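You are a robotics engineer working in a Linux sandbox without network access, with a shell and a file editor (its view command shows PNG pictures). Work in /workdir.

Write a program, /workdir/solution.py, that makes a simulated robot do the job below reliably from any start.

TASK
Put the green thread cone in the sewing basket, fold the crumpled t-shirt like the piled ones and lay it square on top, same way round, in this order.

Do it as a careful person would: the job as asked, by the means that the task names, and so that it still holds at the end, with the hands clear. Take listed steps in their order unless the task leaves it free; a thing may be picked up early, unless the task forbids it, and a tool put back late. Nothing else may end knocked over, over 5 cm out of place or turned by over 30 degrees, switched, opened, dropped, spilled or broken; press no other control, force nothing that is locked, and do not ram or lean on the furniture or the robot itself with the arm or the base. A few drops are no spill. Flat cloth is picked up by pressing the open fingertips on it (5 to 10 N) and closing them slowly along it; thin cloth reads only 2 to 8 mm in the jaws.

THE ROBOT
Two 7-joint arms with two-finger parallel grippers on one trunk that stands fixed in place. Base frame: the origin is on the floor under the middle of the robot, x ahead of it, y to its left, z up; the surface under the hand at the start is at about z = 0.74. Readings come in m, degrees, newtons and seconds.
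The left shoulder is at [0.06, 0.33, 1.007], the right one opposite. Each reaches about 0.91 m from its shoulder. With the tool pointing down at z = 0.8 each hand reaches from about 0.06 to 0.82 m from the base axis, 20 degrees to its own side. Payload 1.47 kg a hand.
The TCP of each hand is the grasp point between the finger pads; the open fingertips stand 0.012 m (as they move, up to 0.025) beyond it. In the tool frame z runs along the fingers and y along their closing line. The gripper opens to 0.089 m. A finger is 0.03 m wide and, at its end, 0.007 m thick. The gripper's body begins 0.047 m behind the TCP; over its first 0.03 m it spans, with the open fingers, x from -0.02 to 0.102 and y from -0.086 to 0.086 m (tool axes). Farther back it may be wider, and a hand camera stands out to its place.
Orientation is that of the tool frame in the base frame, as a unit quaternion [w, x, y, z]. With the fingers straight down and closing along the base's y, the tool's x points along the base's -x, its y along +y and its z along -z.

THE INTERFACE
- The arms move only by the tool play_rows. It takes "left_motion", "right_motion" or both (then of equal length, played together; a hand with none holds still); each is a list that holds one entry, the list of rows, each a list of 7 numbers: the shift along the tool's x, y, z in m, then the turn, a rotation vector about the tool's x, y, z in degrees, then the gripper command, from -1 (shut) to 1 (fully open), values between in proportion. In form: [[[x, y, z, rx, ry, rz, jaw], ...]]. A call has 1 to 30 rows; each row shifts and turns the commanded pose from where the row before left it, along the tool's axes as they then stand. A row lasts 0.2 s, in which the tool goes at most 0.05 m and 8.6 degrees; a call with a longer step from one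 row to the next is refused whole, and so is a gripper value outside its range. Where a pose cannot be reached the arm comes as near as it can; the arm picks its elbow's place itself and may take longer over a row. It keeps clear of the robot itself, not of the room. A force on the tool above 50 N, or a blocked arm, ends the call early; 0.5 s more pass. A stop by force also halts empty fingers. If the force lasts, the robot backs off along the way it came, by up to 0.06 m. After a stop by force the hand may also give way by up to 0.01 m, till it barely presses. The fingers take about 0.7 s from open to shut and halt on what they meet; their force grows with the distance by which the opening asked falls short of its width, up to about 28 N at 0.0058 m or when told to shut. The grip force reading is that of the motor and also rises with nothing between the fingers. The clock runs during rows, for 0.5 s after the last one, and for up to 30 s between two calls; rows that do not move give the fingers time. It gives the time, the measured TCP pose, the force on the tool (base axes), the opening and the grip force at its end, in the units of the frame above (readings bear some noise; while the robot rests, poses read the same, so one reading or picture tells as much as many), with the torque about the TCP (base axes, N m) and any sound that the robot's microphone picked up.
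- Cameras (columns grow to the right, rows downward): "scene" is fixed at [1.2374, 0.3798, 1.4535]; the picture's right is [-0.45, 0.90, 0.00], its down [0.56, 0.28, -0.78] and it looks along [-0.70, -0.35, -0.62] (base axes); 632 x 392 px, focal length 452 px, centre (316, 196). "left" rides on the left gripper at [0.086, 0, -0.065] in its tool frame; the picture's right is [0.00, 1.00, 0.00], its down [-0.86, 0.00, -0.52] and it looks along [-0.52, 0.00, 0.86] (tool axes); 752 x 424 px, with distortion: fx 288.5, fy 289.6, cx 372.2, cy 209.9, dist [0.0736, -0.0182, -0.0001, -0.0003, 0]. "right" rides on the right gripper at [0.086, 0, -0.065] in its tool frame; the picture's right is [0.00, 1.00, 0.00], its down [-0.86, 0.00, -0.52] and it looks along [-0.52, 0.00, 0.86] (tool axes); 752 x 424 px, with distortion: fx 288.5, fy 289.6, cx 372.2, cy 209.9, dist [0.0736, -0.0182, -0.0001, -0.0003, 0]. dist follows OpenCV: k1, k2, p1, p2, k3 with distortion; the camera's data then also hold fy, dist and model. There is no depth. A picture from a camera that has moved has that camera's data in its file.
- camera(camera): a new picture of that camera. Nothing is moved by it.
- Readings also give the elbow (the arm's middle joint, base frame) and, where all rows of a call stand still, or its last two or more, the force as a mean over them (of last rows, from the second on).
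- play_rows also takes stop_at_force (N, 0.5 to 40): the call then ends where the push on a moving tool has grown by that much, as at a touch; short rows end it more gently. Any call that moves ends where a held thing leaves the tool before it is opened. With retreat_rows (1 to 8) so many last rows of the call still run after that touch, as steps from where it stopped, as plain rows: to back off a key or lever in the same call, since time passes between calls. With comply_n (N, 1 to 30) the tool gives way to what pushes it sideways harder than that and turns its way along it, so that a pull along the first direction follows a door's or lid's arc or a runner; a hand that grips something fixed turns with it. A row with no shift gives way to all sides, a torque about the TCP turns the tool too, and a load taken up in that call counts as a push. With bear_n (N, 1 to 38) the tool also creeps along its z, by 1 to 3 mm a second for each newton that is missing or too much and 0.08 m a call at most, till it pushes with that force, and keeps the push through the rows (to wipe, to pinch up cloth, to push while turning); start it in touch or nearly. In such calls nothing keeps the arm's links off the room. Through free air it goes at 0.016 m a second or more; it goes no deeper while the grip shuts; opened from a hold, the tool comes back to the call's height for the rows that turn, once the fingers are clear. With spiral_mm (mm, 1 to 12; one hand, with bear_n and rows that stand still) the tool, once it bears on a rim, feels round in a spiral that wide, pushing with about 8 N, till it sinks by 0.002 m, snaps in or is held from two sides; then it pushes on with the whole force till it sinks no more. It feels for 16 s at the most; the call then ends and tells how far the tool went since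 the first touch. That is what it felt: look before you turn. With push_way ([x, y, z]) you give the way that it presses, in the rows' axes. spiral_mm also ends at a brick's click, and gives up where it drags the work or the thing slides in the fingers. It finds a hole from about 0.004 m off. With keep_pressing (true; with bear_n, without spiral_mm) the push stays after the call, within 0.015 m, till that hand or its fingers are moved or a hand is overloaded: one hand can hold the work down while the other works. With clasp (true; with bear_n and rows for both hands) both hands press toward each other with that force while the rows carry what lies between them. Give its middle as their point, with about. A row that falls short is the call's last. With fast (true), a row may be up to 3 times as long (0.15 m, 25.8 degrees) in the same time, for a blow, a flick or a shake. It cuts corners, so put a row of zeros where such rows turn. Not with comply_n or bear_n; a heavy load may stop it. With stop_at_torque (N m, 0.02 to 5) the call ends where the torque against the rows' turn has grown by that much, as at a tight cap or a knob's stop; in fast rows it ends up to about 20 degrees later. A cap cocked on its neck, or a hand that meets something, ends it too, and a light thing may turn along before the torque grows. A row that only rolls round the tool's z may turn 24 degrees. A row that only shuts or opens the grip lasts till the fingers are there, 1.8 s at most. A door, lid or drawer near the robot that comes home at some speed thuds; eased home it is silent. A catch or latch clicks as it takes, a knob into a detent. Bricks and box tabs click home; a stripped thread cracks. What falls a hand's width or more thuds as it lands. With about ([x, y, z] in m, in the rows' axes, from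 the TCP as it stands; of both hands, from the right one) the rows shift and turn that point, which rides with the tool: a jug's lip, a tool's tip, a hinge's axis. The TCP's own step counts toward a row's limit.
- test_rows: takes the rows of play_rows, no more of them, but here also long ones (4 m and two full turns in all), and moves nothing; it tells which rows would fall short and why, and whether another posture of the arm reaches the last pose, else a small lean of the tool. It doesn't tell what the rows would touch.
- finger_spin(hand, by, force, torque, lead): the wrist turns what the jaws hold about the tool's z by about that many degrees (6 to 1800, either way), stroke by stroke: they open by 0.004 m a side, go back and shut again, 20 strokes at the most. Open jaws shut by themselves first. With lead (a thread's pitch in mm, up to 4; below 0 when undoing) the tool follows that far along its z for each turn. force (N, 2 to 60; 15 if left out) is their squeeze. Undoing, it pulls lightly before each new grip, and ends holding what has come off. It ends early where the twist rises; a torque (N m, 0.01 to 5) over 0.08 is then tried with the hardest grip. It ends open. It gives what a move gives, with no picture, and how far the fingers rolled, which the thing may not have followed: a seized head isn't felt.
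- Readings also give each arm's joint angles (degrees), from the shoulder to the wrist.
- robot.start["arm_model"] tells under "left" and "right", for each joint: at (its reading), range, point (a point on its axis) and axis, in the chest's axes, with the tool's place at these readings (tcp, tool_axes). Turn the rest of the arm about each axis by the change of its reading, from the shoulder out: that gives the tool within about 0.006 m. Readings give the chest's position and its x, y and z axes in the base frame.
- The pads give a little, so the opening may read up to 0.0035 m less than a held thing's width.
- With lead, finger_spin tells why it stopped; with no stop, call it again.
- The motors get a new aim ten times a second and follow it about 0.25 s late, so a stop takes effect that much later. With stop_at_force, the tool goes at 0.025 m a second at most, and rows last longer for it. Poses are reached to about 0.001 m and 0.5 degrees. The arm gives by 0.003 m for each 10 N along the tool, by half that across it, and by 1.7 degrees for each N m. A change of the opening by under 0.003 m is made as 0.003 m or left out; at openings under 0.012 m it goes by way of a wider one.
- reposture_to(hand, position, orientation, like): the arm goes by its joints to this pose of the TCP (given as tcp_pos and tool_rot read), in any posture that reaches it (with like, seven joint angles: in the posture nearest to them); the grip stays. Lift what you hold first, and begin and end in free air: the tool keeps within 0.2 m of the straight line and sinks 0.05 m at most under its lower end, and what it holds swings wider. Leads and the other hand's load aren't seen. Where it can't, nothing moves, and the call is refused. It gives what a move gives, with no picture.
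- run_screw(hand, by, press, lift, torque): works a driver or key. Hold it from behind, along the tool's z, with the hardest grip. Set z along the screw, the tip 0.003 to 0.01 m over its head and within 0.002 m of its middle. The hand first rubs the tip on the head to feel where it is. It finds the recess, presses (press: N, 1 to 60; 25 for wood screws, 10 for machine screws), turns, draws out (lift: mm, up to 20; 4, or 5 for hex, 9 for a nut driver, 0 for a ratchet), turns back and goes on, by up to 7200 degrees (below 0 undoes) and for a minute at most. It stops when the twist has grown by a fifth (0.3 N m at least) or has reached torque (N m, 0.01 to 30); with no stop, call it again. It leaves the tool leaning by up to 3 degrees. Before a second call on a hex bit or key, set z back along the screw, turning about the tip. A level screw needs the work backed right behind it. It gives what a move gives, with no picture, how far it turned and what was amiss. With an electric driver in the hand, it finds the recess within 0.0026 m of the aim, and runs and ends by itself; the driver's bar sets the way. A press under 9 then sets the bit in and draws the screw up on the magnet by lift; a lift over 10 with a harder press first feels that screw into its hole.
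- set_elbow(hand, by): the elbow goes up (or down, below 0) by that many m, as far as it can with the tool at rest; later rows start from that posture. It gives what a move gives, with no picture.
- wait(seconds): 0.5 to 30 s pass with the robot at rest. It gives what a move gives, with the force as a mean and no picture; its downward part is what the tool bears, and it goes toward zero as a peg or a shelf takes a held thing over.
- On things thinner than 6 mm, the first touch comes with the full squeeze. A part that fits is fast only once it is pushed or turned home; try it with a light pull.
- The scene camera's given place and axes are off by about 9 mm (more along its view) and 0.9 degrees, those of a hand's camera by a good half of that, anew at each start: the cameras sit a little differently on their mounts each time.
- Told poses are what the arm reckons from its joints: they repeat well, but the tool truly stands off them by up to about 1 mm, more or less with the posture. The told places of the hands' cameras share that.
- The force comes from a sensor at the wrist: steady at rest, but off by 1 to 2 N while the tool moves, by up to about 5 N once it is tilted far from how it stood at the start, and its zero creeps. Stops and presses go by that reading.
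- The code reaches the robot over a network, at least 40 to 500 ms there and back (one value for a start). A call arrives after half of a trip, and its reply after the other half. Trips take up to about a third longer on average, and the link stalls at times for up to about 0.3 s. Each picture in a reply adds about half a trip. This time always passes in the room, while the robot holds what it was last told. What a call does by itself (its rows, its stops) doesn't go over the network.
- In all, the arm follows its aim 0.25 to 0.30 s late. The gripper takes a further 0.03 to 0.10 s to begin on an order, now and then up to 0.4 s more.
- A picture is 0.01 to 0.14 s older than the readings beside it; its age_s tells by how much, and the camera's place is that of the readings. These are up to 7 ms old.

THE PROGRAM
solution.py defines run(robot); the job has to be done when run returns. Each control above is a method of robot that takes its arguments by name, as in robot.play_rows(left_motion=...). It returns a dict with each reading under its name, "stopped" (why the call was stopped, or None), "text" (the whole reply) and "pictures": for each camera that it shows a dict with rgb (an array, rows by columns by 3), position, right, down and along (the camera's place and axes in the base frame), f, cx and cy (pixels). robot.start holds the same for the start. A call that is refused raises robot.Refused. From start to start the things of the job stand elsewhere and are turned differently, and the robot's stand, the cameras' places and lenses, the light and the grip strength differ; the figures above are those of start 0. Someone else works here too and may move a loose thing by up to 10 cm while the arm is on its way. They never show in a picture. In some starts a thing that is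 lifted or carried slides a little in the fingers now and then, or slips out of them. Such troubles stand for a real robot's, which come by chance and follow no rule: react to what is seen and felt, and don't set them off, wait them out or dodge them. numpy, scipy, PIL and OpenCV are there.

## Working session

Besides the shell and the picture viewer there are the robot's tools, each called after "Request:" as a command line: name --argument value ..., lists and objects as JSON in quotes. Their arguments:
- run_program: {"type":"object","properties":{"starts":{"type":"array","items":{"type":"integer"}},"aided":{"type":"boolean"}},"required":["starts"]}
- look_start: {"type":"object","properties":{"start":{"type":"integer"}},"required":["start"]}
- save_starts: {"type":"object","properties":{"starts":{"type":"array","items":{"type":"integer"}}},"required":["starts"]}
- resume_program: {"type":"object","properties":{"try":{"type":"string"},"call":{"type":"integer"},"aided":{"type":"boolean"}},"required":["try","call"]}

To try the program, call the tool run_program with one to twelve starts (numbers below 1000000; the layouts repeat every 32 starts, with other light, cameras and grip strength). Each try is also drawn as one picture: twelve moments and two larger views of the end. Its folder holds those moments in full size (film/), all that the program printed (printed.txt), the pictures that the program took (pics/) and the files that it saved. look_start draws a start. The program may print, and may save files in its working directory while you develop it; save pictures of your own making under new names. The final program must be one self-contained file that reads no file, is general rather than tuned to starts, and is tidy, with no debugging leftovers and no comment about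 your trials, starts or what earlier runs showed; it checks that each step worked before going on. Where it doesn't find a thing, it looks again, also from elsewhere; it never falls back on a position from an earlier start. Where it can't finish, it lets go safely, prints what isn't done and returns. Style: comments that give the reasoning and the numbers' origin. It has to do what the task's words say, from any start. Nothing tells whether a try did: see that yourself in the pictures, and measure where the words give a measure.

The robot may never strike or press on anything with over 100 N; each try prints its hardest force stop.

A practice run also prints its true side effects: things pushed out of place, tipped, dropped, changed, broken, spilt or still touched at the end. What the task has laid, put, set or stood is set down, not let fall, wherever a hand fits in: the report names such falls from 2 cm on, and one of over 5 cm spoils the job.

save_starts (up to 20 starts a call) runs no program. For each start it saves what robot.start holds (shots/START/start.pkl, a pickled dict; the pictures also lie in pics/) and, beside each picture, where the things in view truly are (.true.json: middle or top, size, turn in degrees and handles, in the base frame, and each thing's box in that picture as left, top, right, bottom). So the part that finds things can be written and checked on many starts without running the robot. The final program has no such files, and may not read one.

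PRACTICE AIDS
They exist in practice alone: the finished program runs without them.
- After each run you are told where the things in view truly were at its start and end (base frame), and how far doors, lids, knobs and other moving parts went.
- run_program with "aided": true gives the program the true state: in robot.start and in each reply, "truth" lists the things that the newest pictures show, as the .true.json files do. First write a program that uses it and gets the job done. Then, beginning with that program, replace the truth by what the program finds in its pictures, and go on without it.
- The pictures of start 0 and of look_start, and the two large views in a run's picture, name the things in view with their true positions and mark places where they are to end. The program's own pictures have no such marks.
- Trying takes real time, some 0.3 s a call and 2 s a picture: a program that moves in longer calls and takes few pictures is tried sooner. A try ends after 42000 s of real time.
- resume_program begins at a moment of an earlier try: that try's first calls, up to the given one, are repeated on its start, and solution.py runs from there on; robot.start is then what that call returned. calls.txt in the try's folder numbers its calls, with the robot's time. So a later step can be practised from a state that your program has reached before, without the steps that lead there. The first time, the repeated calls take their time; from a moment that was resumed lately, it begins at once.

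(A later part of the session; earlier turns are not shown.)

```bash
cd /workdir && cat dev/mp.py dev/crop.py dev/seq.py; for n in 3 16 1 13 31 9 24 28; do ls runs/026_start$n/*.pkl | grep -a "lies_well\|side_look\|after_take" | tr '\n' ' '; echo; done
```

```text
# usage: mp.py cols scale pkls... : maps (x up, y left) around the work centre, with true corners
import sys,pickle,glob,re,os
exec(''.join(open(f).read() for f in sorted(glob.glob('src/[a-d]_*.py'))))
cols=int(sys.argv[1]); sc=float(sys.argv[2]); ims=[]
z=float(os.environ.get('Z',0.746)); H=int(os.environ.get('H',130)); W=int(os.environ.get('W',140))
for f in sys.argv[3:]:
    p=pickle.load(open(f,'rb')); st=p[3]
    hand='right' if dist(p[0]['position'],st['at']['right'][:3])<dist(p[0]['position'],st['at']['left'][:3]) else 'left'
    v=View(p[0],st['fix'][hand]); t=[t for t in p[1] or [] if t['name']=='yellow t-shirt']
    cen=np.array(st['centre'])
    if os.environ.get('C')=='shirt' and t: cen=np.array(t[0]['centre'][:2])
    if os.environ.get('C')=='pile': cen=st['pile']['centre']
    cell=CELL/sc
    r,c=np.mgrid[:int(2*H*sc),:int(2*W*sc)]
    pts=np.stack([cen[0]+H*CELL-r*cell,cen[1]+W*CELL-c*cell,np.full(r.shape,z)],-1)
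    m=cv2.remap(np.ascontiguousarray(p[0]['rgb']),v.pixels(pts).astype(np.float32),None,cv2.INTER_CUBIC)[:,:,::-1].copy()
    px=lambda q:(int((cen[1]+W*CELL-q[1])/cell),int((cen[0]+H*CELL-q[0])/cell))
    if t:
        for j,q in enumerate(t[0]['own_corners']): cv2.circle(m,px(q),3,(0,0,255) if j<2 else (255,0,0),-1)
    for k in range(-8,9):
        x=round(cen[0]*20+k)/20; y=round(cen[1]*20+k)/20
        cv2.putText(m,'-%.2f'%x,(0,px((x,0))[1]+3),0,0.3,(0,0,0),1); k%2 or cv2.putText(m,'|%.2f'%y,(px((0,y))[0]-1,m.shape[0]-3),0,0.3,(0,0,0),1)
    cv2.putText(m,f.replace('runs/','')[:-4],(40,12),0,0.42,(0,0,0),1,cv2.LINE_AA); ims.append(m)
while len(ims)%cols: ims.append(ims[0]*0)
cv2.imwrite('dev/v.png',np.vstack([np.hstack(ims[i:i+cols]) for i in range(0,len(ims),cols)]))
# usage: crop.py cols scale x0 y0 x1 y1 files
import sys,pickle,cv2,numpy as np
cols=int(sys.argv[1]); sc=float(sys.argv[2]); x0,y0,x1,y1=map(int,sys.argv[3:7]); ims=[]
for f in sys.argv[7:]:
    m=cv2.resize(np.ascontiguousarray(pickle.load(open(f,'rb'))[0]['rgb'][y0:y1,x0:x1,::-1]),None,fx=sc,fy=sc,interpolation=cv2.INTER_CUBIC)
    cv2.putText(m,f.replace('runs/','')[:-4],(2,12),0,0.42,(0,0,0),1,cv2.LINE_AA); ims.append(m)
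while len(ims)%cols: ims.append(ims[0]*0)
cv2.imwrite('dev/v.png',np.vstack([np.hstack(ims[i:i+cols]) for i in range(0,len(ims),cols)]))
# usage: seq.py run starts... [-s scale] [-f first_call] [-m maxcols]: one row per start of the cloth pictures as maps, with the grips that followed
import sys,pickle,glob,re,os
exec(''.join(open(f).read() for f in sorted(glob.glob('src/[a-d]_*.py'))))
a=sys.argv[1:]; opt=dict(s=0.62,f=0,m=9,n='run|shake|change|fold|pile|sprea|tidy|neat|check',w=0)
for k in list(opt):
    if '-'+k in a: i=a.index('-'+k); opt[k]=type(opt[k])(a[i+1]); del a[i:i+2]
rows=[]
for n in a[1:]:
    d=f'runs/{a[0]}_start{n}'; L=open(d+'/log.txt').read().splitlines(); ims=[]
    first=next((i for i,l in enumerate(L) if re.match(r'\s+FIT',l)),0)
    cams=[(i,l) for i,l in enumerate(L) if ' came ' in l and i>=first-1 and 'scene' not in l]
    for k,(i,l) in enumerate(cams):
        c=int(l.split()[0]); f=glob.glob(d+'/%03d_*.pkl'%c)[0]
        if c<opt['f'] or not re.search(opt['n'],f.split('/')[-1]): continue
        nxt=L[i+1:cams[k+1][0]] if k+1<len(cams) else L[i+1:]
        if len(nxt)==1 and k+1<len(cams) and nxt[0].split()[2].split(':')[0]==l.split()[2].split(':')[0] and 'run' in f: continue
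        p=pickle.load(open(f,'rb')); st=p[3]; hand=l.split()[3]; m=View(p[0],st['fix'][hand]).map(0.746).copy()
        t=[t for t in p[1] or [] if t['name']=='yellow t-shirt']
        if t:
            for j,q in enumerate(t[0]['own_corners']): cv2.circle(m,tuple(to_cell(q[:2]).astype(int)),4,(255,0,0) if j<2 else (0,0,255),-1)
        for x in nxt:
            if re.match(r'\d+ play pinch',x):
                for h,v in re.findall(r' ([lr])\[([^\]]*)\]',x): cv2.circle(m,tuple(to_cell(np.array(v.split(),float)[:2]).astype(int)),8,(0,0,0),2)
        cen=st['centre'] if 'pile' not in f else (st['centre']+st['pile']['centre'])/2
        cc=to_cell(cen).astype(int); m=np.pad(m,((200,200),(200,200),(0,0)))[cc[1]+65:cc[1]+325,cc[0]+50:cc[0]+350][::-1,::-1,::-1].copy()
        m=cv2.resize(m,None,fx=opt['s'],fy=opt['s'],interpolation=cv2.INTER_AREA)
        txt=['%s:%d '%(n,c)+' '.join(x.split()[2] for x in nxt if 'FIT' in x)+' '+' '.join(x.split()[1][:4]+x.split()[2][0] for x in nxt if 'TAKE' in x and 'None' not in x)]+[x.strip()[8:36] for x in nxt if 'TROUBLE' in x][:2]
        for j,x in enumerate(txt): cv2.putText(m,x,(2,11+12*j),0,0.38,(0,0,0) if j==0 else (0,0,200),1,cv2.LINE_AA)
        ims.append(m)
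    ims=ims if opt['w'] else ims[:opt['m']]
    for i in range(0,len(ims),opt['m']): rows.append(np.hstack((ims[i:i+opt['m']]+[ims[0]*0]*opt['m'])[:opt['m']]))
cv2.imwrite('dev/v.png',np.vstack(rows))
runs/026_start3/196__after_take.pkl runs/026_start3/197__after_take.pkl runs/026_start3/204_lies_well.pkl runs/026_start3/207_side_look.pkl 
runs/026_start16/224__after_take.pkl runs/026_start16/225__after_take.pkl runs/026_start16/235_lies_well.pkl runs/026_start16/238_side_look.pkl 
runs/026_start1/229__after_take.pkl runs/026_start1/230__after_take.pkl runs/026_start1/240_lies_well.pkl runs/026_start1/243_side_look.pkl 
runs/026_start13/304__after_take.pkl runs/026_start13/305__after_take.pkl runs/026_start13/312_lies_well.pkl runs/026_start13/315_side_look.pkl 
runs/026_start31/297__after_take.pkl runs/026_start31/298__after_take.pkl runs/026_start31/305_lies_well.pkl runs/026_start31/308_side_look.pkl 
runs/026_start9/320__after_take.pkl runs/026_start9/321__after_take.pkl runs/026_start9/330_lies_well.pkl runs/026_start9/333_side_look.pkl 
runs/026_start24/213__after_take.pkl runs/026_start24/214__after_take.pkl runs/026_start24/385__after_take.pkl runs/026_start24/386__after_take.pkl 
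runs/026_start28/286__after_take.pkl runs/026_start28/287__after_take.pkl runs/026_start28/296_lies_well.pkl runs/026_start28/299_side_look.pkl 
```

```bash
cd /workdir && C=pile Z=0.797 H=85 W=85 python3 dev/mp.py 4 1.3 runs/026_start{3,16,1,13,31,9,28}/*lies_well.pkl runs/026_start16/0[2-4]*calibrate.pkl 2>&1 | tail -3; C=pile Z=0.797 H=85 W=85 python3 dev/mp.py 4 1.3 runs/026_start{3,16,1,13,31,9,28}/*lies_well.pkl $(ls runs/026_start16/*calibrate.pkl | tail -1); cp dev/v.png dev/v1.png; python3 dev/crop.py 4 0.62 0 0 752 424 runs/026_start{3,16,1,13,31,9,28}/*side_look.pkl
```

```text
(no output)
```

View /workdir/dev/v1.png

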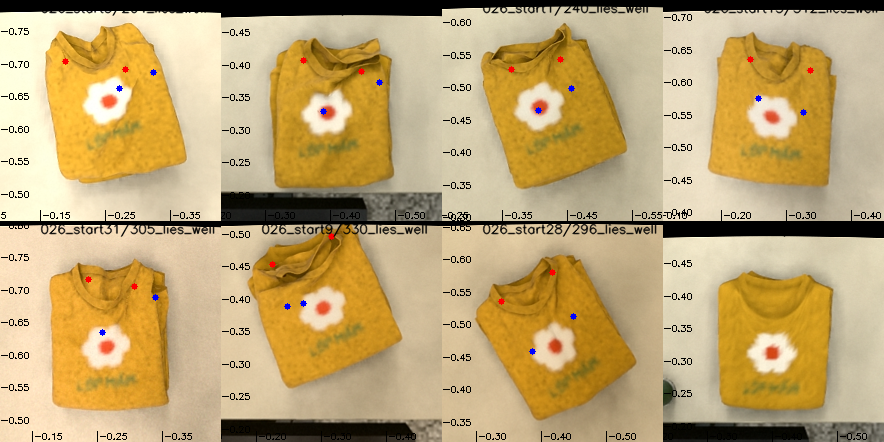

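View /workdir/dev/v.png

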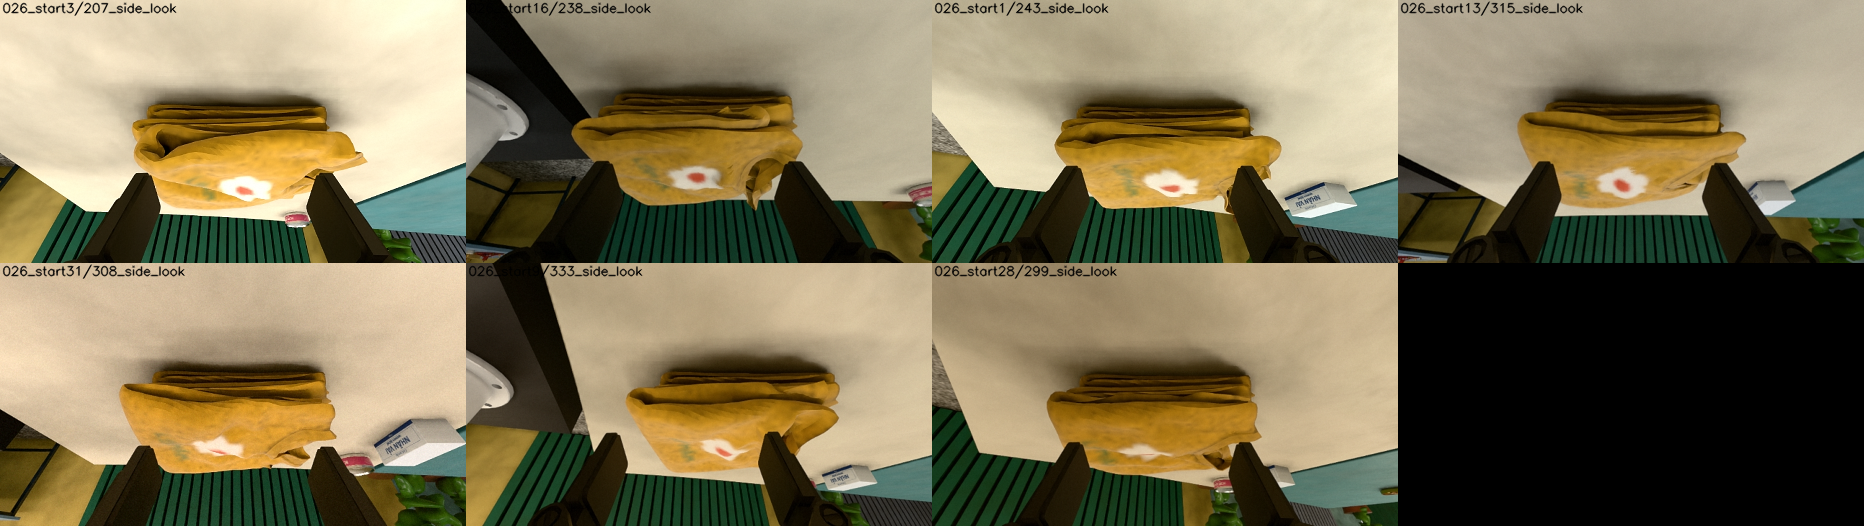

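```bash
cd /workdir && sed -i "s|^    for k in range(-8,9):|    if os.environ.get('C')=='pile': cv2.polylines(m,[np.array([px(q) for q in st['pile']['outline']])],True,(255,0,255),1); cv2.circle(m,px(st['pile']['dot']),4,(255,0,255),1)\n    for k in range(-8,9):|" dev/mp.py && C=pile Z=0.797 H=80 W=75 python3 dev/mp.py 4 3 runs/026_start{3,16,1,13,31,9,28}/*lies_well.pkl $(ls runs/026_start16/*calibrate.pkl | tail -1)
```

```text
(no output)
```

View /workdir/dev/v.png

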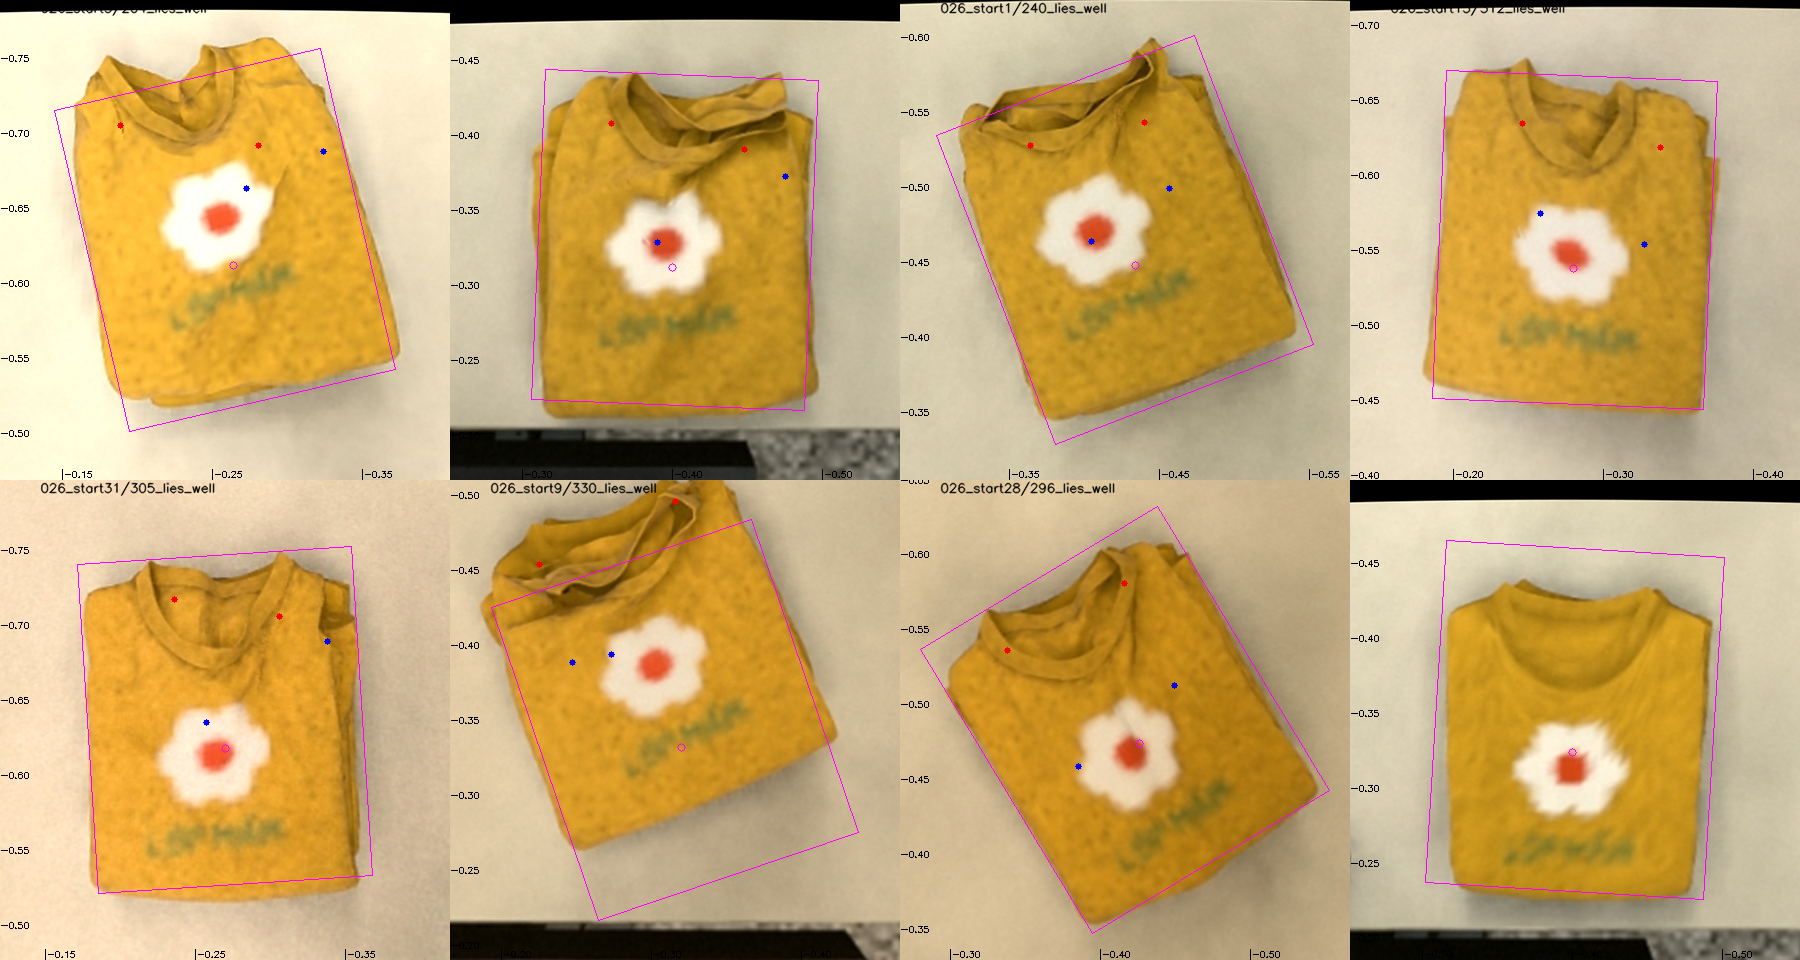

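```bash
cd /workdir && python3 dev/seq.py 026 14 -w 1 -m 8 -s 0.78 -n 'run|change' && cp dev/v.png dev/v1.png; grep -a -B12 -A3 "TROUBLE an arm fell" runs/026_start14/log.txt | cut -c1-330 | head -24
```

```text
109 play release:923 t=187.4 r=15 l[0.455 0.135 0.888] F[ 0.4  0.4 -0.3] w0.0304 j[ 13  -8  13 145   1  28  16] r[ 0.408 -0.136  0.888] F[ 0.  -0.1 -0.1] w0.0297 j[ 38 -15  -7 151 -18  32  56]
111 play go_alone:786 t=190.7 r=2 l[0.419 0.298 1.065] F[0.4 0.1 0.4] w0.0888 j[  1 -23   3 123   1  80  29] r[ 0.499 -0.112  1.278] F[-0.2 -0.3 -0.1] w0.0888 j[ 43  -8 -10  82 -12  82  32]
112 came run:1415 right [([[0.478, 0.137, 0.743], [0.425, -0.156, 0.745], [0.727, -0.228, 0.741], [0.768, 0.103, 0.741]], [0.841, -0.064, 0.742], 0.87, 0.77)]
   FIT score 1.13 hem 1 sleeves 1 area 0.130 angle -11 face_up True [ 0.441 -0.005]
   PAIR [16, 93] (38, [([23.0, -20.0, 139.0], [23.0, -20.0, 139.0]), ([0.0, 0.0, 199.0], [4.0, 1.0, 199.0])])
114 play pinch:899 t=196.2 r=12 l[0.805 0.12  0.79 ] F[0.4 0.  0.4] w0.0405 j[  5  59  13  69   9  27 -38] r[ 0.75  -0.237  0.786] F[-0.2  0.  -0.3] w0.0400 j[ 16  60 -15  57  14  65 -17]
115 play press:891 t=197.8 r=19 l[0.805 0.119 0.771] F[0.2 0.1 2.7] w0.0405 j[  6  61  13  68   9  26 -38] r[ 0.75  -0.237  0.768] F[-0.3 -0.3  3.5] w0.0405 j[ 15  62 -14  57  14  63 -17]
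116 play pinch:906 t=199.2 r=23 l[0.805 0.119 0.771] F[-0.6 -0.9  3. ] w0.0032 j[  6  61  13  68   9  26 -38] r[ 0.751 -0.236  0.769] F[-0.2  0.8  3.7] w0.0039 j[ 15  62 -14  57  14  63 -17]
   TAKE sleeves True [array([0.814, 0.129]), array([ 0.754, -0.25 ])]
117 play lift:1335 t=200.9 r=30 l[0.802 0.105 0.892] F[0.4 0.2 0.1] w0.0032 j[  7  50  12  68   8  37 -33] r[ 0.75  -0.224  0.895] F[-0.3  0.  -0.3] w0.0039 j[ 17  50 -15  58  12  70 -15]
118 play change_hands:1375 t=205.3 r=77 l[ 0.448 -0.18   1.02 ] F[ 0.5 -0.7 -0.3] w0.0032 j[ 54  34  -2  63  -1  82 103] r[ 0.718 -0.217  1.015] F[-0.1  0.1  0. ] w0.0039 j[   6   38    6   57   -3   80 -103] 
   !! left hand out of reach, approached as far as the arm can: row 16 (row 16: the arm would meet the other arm; short by 0.011 m and 4.0 degrees)
   TROUBLE an arm fell short of its goal move through change_hands
119 play let_go:934 t=207.2 r=34 l[ 0.525 -0.178  0.895] F[0.5 0.4 0.1] w0.0032 j[49 48 -2 58  1 72 97]
120 play let_go:935 t=213.2 r=124 l[ 0.525 -0.178  0.784] F[0.3 0.1 0.5] w0.0032 j[49 55 -2 65  1 58 97]
121 play let_go:938 t=216.1 r=45 l[ 0.525 -0.178  0.913] F[0.1 0.1 0. ] w0.0299 j[49 48 -2 55  1 75 97]
--
252 play release:923 t=534.2 r=11 l[0.455 0.135 0.888] F[-0.3  0.3  0.3] w0.0304 j[ 12  -8  15 145   2  28  16] r[ 0.407 -0.138  0.888] F[ 0.1 -0.1  0.2] w0.0299 j[ 50 -16 -19 151 -23  33  59]
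254 play go_alone:786 t=537.4 r=2 l[0.42  0.3   1.065] F[0.1 0.  0. ] w0.0888 j[  0 -23   4 123   2  80  28] r[ 0.498 -0.114  1.28 ] F[ 0.3 -0.6  0.4] w0.0888 j[ 51  -9 -17  82 -14  83  33]
255 came run:1415 right [([[0.463, 0.141, 0.742], [0.415, -0.148, 0.752], [0.718, -0.219, 0.741], [0.764, 0.116, 0.741]], [0.836, -0.076, 0.744], 0.87, 0.781)]
   FIT score 1.18 hem 1 sleeves 1 area 0.129 angle -11 face_up True [ 0.438 -0.003]
   PAIR [20, 109] (38, [([19.0, -23.0, 129.0], [19.0, -23.0, 129.0]), ([0.0, -0.0, 162.0], [0.0, -0.0, 162.0])])
257 play pinch:899 t=542.5 r=6 l[0.793 0.12  0.788] F[0.  0.  0.3] w0.0400 j[  3  58  15  69  14  32 -52] r[ 0.724 -0.232  0.786] F[-0.3 -0.5 -0.3] w0.0400 j[ 24  55 -26  69  24  62  14]
258 play press:891 t=544.2 r=16 l[0.793 0.12  0.77 ] F[0.1 0.  1.7] w0.0400 j[  3  60  15  69  14  30 -53] r[ 0.726 -0.232  0.769] F[-0.7  0.1  4.3] w0.0405 j[ 24  57 -25  69  25  60  14]
```

View /workdir/dev/v1.png

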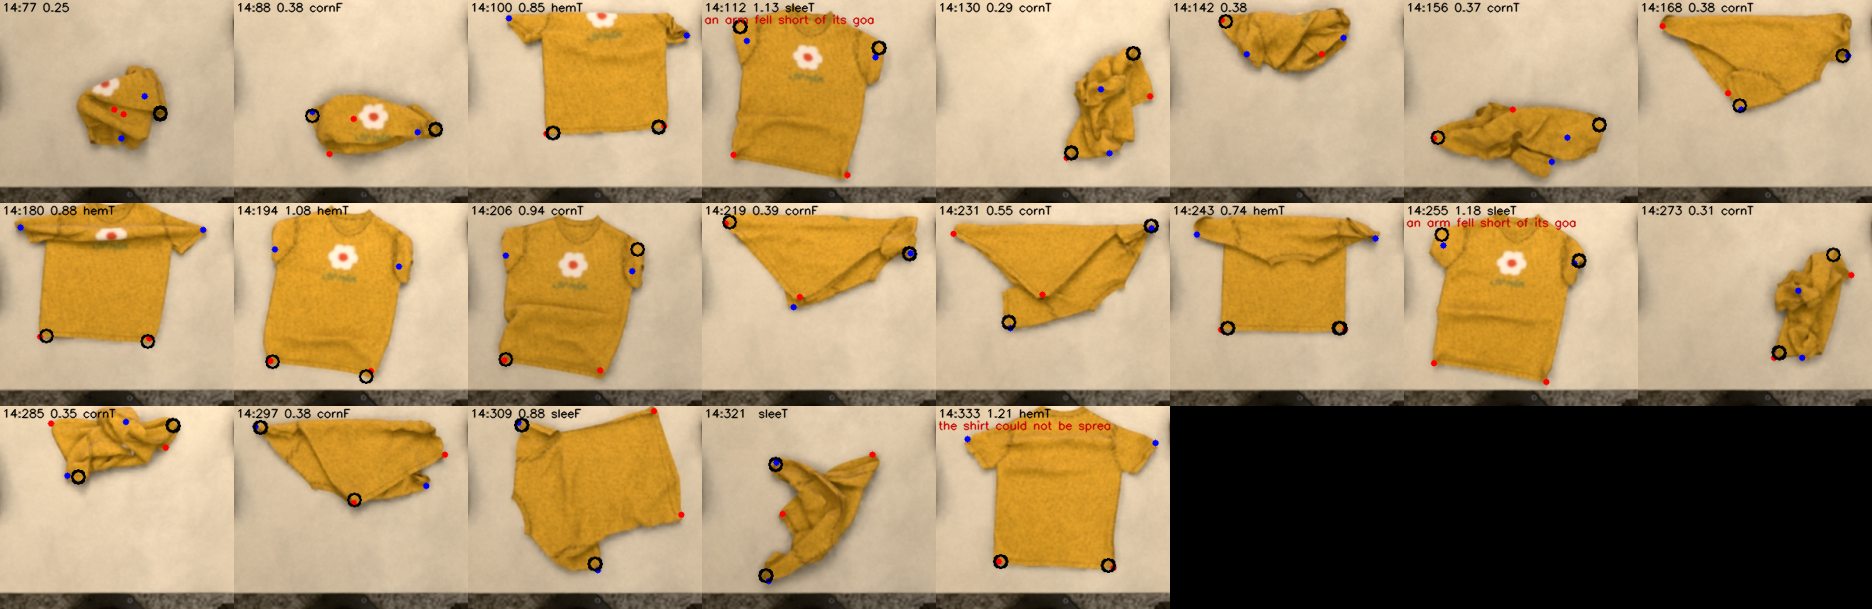

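```bash
cd /workdir && python3 dev/seq.py 026 31 9 22 -w 1 -m 8 -s 0.78 -n 'run|change'; for n in 31 9; do grep -a -B9 -A1 "TROUBLE the shirt could not be taken" runs/026_start$n/log.txt | cut -c1-260; done;  grep -a -B5 "TROUBLE an arm fell\|TROUBLE stopped" runs/026_start22/log.txt | cut -c1-300; grep -a SURVEY runs/026_start{22,31,9}/log.txt | cut -c1-900
```

```text
166 play pinch:899 t=311.9 r=14 l[0.648 0.284 0.786] F[-0.2  0.1  0. ] w0.0396 j[-5 36 11 98 -9 47  7] r[ 0.747 -0.061  0.789] F[-0.2  0.3  0. ] w0.0400 j[ 19  61   3  56   1  54 -24]
167 play press:891 t=314.3 r=30 l[0.648 0.283 0.768] F[-0.7  0.5  3.5] w0.0400 j[-5 38 11 98 -9 45  7] r[ 0.747 -0.061  0.769] F[ 0.6 -0.2  2.6] w0.0400 j[ 19  63   3  56   1  52 -24]
168 play pinch:906 t=315.6 r=24 l[0.65  0.282 0.769] F[ 0.6 -1.   4.1] w0.0032 j[-5 38 11 98 -9 44  7] r[ 0.746 -0.06   0.77 ] F[-0.3  1.   3.1] w0.0040 j[ 19  63   4  56   1  52 -24]
   TAKE sleeves True [array([0.648, 0.297]), array([ 0.754, -0.072])]
169 play lift:1335 t=317.4 r=29 l[0.652 0.27  0.895] F[-0.2 -0.1 -0.1] w0.0032 j[-4 28 12 92 -6 61  6] r[ 0.741 -0.048  0.895] F[0.4 0.  0.3] w0.0036 j[ 19  50   4  59   1  58 -23]
170 play change_hands:1375 t=323.5 r=98 l[0.697 0.026 0.786] F[-0.2  0.  -0.1] w0.0032 j[ 13  63  25  54 -23  65 -70] r[ 0.37  -0.012  0.785] F[0.5 0.  0. ] w0.0032 j[ 55  13  -9 136   0  29 104]
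171 play release:923 t=325.7 r=14 l[0.694 0.027 0.895] F[-0.2 -0.4  0. ] w0.0300 j[ 10  51  27  59 -21  69 -70] r[ 0.367 -0.012  0.895] F[0.4 0.5 0. ] w0.0304 j[ 55  -2  -8 132  -3  48 106]
173 play go_alone:786 t=331.4 r=4 l[0.42  0.496 1.064] F[-0.1  0.   0.1] w0.0888 j[-28 -16   3 117   1  79  -1] r[0.412 0.047 1.271] F[ 0.7  0.1 -0.1] w0.0884 j[ 56  -3  -2  79 -17  82  54]
174 came change_hands:1379 right [([[0.567, 0.354, 0.762], [0.425, 0.111, 0.745], [0.347, 0.03, 0.741], [0.734, 0.037, 0.745]], [0.538, -0.059, 0.742], 0.73, 0.773)]
   TROUBLE the shirt could not be taken the other way round change_hands step run
175 play let_go:938 t=333.2 r=1 l[0.42  0.496 1.065] F[-0.2  0.   0.1] w0.0888 j[-28 -16   3 117   1  79  -1]
211 play press:891 t=448.6 r=16 l[0.695 0.18  0.769] F[-0.3 -0.2  4. ] w0.0400 j[ 18  49  -6  78   6  53 -27] r[ 0.684 -0.185  0.769] F[-0.7 -0.2  4.3] w0.0400 j[ 29  49 -22  82  21  53  -5]
212 play pinch:906 t=450.1 r=22 l[0.695 0.179 0.77 ] F[-0.7 -1.4  4.2] w0.0036 j[ 18  49  -6  78   6  53 -27] r[ 0.685 -0.183  0.769] F[-0.3  1.1  5.3] w0.0044 j[ 29  49 -22  82  21  53  -5]
   TAKE sleeves True [array([0.702, 0.191]), array([ 0.684, -0.2  ])]
213 play lift:1335 t=451.9 r=27 l[0.694 0.165 0.895] F[-0.1  0.1 -0.5] w0.0036 j[ 18  41  -6  71   4  69 -25] r[ 0.683 -0.172  0.894] F[-0.2  0.  -0.5] w0.0044 j[ 30  40 -24  75  16  68  -1]
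214 play change_hands:1375 t=457.4 r=79 l[ 0.703 -0.087  0.784] F[-0.2  0.   0. ] w0.0032 j[ 29  64   7  53  -5  47 -86] r[ 0.371 -0.124  0.784] F[-0.3  0.3  0.1] w0.0040 j[ 63   2 -29 152  -1  24 112]
215 play release:923 t=460.5 r=27 l[ 0.691 -0.077  0.89 ] F[-0.2  0.4  0.5] w0.0304 j[ 28  52   8  57  -5  55 -86] r[ 0.368 -0.125  0.894] F[ 0.  -0.1  0. ] w0.0300 j[ 63 -18 -28 146 -13  47 121]
217 play go_alone:786 t=466.8 r=4 l[0.419 0.38  1.063] F[-0.1 -0.1  0.1] w0.0888 j[  7 -23 -12 124  -5  79  22] r[ 0.433 -0.032  1.279] F[ 0.4  0.3 -0.5] w0.0888 j[ 74  -9 -24  82 -19  87  48]
218 repo untwist:300 t=468.9 r=1 r[ 0.433 -0.033  1.28 ] F[ 0.5  0.3 -0.4] w0.0888 j[ 33  -8  11  82 -12  85  43]
219 came change_hands:1379 right [([[0.595, 0.234, 0.752], [0.422, -0.007, 0.741], [0.354, -0.112, 0.741], [0.722, -0.085, 0.741]], [0.534, -0.184, 0.742], 0.74, 0.773)]
   TROUBLE the shirt could not be taken the other way round change_hands step run
220 play let_go:938 t=471.1 r=1 l[0.419 0.38  1.063] F[-0.2  0.   0.1] w0.0888 j[  7 -23 -12 124  -5  79  22]
277 play fold:1470 t=556.0 r=58 l[ 0.366 -0.16   0.776] F[0.7 0.6 1.6] w0.0039 j[ 30  32  22 123 -44   2  90] r[ 0.683 -0.112  0.789] F[-0.2  1.3  0.2] w0.0032 j[ 22  60   8  56 -30  77  38]
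278 play fold:1473 t=558.7 r=30 l[ 0.366 -0.14   0.776] F[0.8 0.7 1.2] w0.0200 j[ 28  30  22 127 -44   0  89] r[ 0.683 -0.092  0.788] F[-0.1  0.9  0.7] w0.0205 j[ 24  60   8  57 -30  75  40]
279 play release:923 t=560.9 r=20 l[ 0.358 -0.119  0.881] F[0.3 0.7 0.8] w0.0299 j[ -7  16  61 134 -25  14  72] r[ 0.678 -0.072  0.893] F[-0.1  1.1  0.3] w0.0304 j[ 26  50   9  57 -30  80  38]
281 play go_alone:786 t=563.4 r=1 l[0.38  0.039 0.971] F[0.  0.2 1.5] w0.0623 j[-80  33 124 138 -28  48  71] r[ 0.609 -0.08   1.053] F[0.1 0.7 5. ] w0.0623 j[ 20  22  16  77 -24  79  38] 
   !! stopped in row 7 (left hand): the arm was blocked (forearm on something outside); the commanded pose is now the measured one
   TROUBLE stopped in row 7 (left hand): the arm was blocked (forearm on something outside); the commanded pose is now the measured one move go go_alone
--
318 play pinch:906 t=653.5 r=22 l[0.738 0.07  0.77 ] F[ 0.7 -1.1  5. ] w0.0037 j[ 14  59  12  64 -13  48   3] r[ 0.515 -0.299  0.767] F[0.6 1.4 3.7] w0.0028 j[ 28  20 -24 131  15  32  40]
   TAKE sleeves False [array([ 0.505, -0.305]), array([0.742, 0.083])]
319 play lift:1335 t=655.8 r=35 l[0.73  0.057 0.894] F[ 0.5 -0.4  0.8] w0.0037 j[ 15  50  13  59 -11  62   4] r[ 0.524 -0.284  0.895] F[0.  1.4 0.3] w0.0028 j[ 32   5 -27 124   3  52  51]
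320 play change_hands:1375 t=660.2 r=63 l[ 0.389 -0.24   1.025] F[0.7 0.5 0.6] w0.0037 j[ 57  34   6  62  -6  78 130] r[ 0.707 -0.337  1.02 ] F[-0.4  0.7  0.6] w0.0028 j[ -2  36   2  58  -1  83 -62] 
   !! left hand out of reach, approached as far as the arm can: row 15 (row 15: the arm would meet the other arm; short by 0.02 m and 4.0 degrees)
   TROUBLE an arm fell short of its goal move through change_hands
runs/026_start22/log.txt:   SURVEY {'fix': {'left': [0.0, 0.0, 0.0, 0.0, 0.0, 0.0], 'right': [-0.0016, 0.0013, 0.0029, -0.0145, -0.0041, 0.004]}, 'table': 0.74, 'pile_level': 0.7744, 'pile': {'centre': [0.6676, -0.5858], 'up': [0.8944, -0.4472], 'length': 0.2173, 'width': 0.1825, 'dot': [0.65, -0.578], 'outline': [[0.8056, -0.5528], [0.6112, -0.4556], [0.5296, -0.6188], [0.724, -0.716]]}, 'basket': [[0.5549, 0.3225], [0.4116, 0.2183], [0.4942, 0.1047], [0.6375, 0.2089]], 'edge': 0.292, 'centre': [0.553, -0.1774]}
runs/026_start31/log.txt:   SURVEY {'fix': {'left': [0.0, 0.0, 0.0, 0.0, 0.0, 0.0], 'right': [-0.0011, -0.0028, -0.0002, -0.0014, -0.0096, -0.0025]}, 'table': 0.74, 'pile_level': 0.7792, 'pile': {'centre': [0.637, -0.2708], 'up': [0.9975, 0.0712], 'length': 0.2202, 'width': 0.1841, 'dot': [0.618, -0.27], 'outline': [[0.7402, -0.1711], [0.5206, -0.1868], [0.5337, -0.3704], [0.7533, -0.3548]]}, 'basket': [[0.4919, 0.5038], [0.6524, 0.4304], [0.711, 0.5588], [0.5506, 0.6321]], 'edge': 0.29, 'centre': [0.553, 0.1261]}
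runs/026_start9/log.txt:   SURVEY {'fix': {'left': [0.0, 0.0, 0.0, 0.0, 0.0, 0.0], 'right': [0.0029, -0.0042, -0.0027, -0.0035, 0.0009, 0.0065]}, 'table': 0.74, 'pile_level': 0.7684, 'pile': {'centre': [0.3723, -0.432], 'up': [0.8247, 0.5655], 'length': 0.2203, 'width': 0.1849, 'dot': [0.356, -0.44], 'outline': [[0.4108, -0.2935], [0.2292, -0.418], [0.3337, -0.5705], [0.5154, -0.446]]}, 'basket': [[0.5471, 0.4631], [0.3719, 0.4461], [0.385, 0.3102], [0.5603, 0.3271]], 'edge': 0.196, 'centre': [0.553, 0.011]}
```

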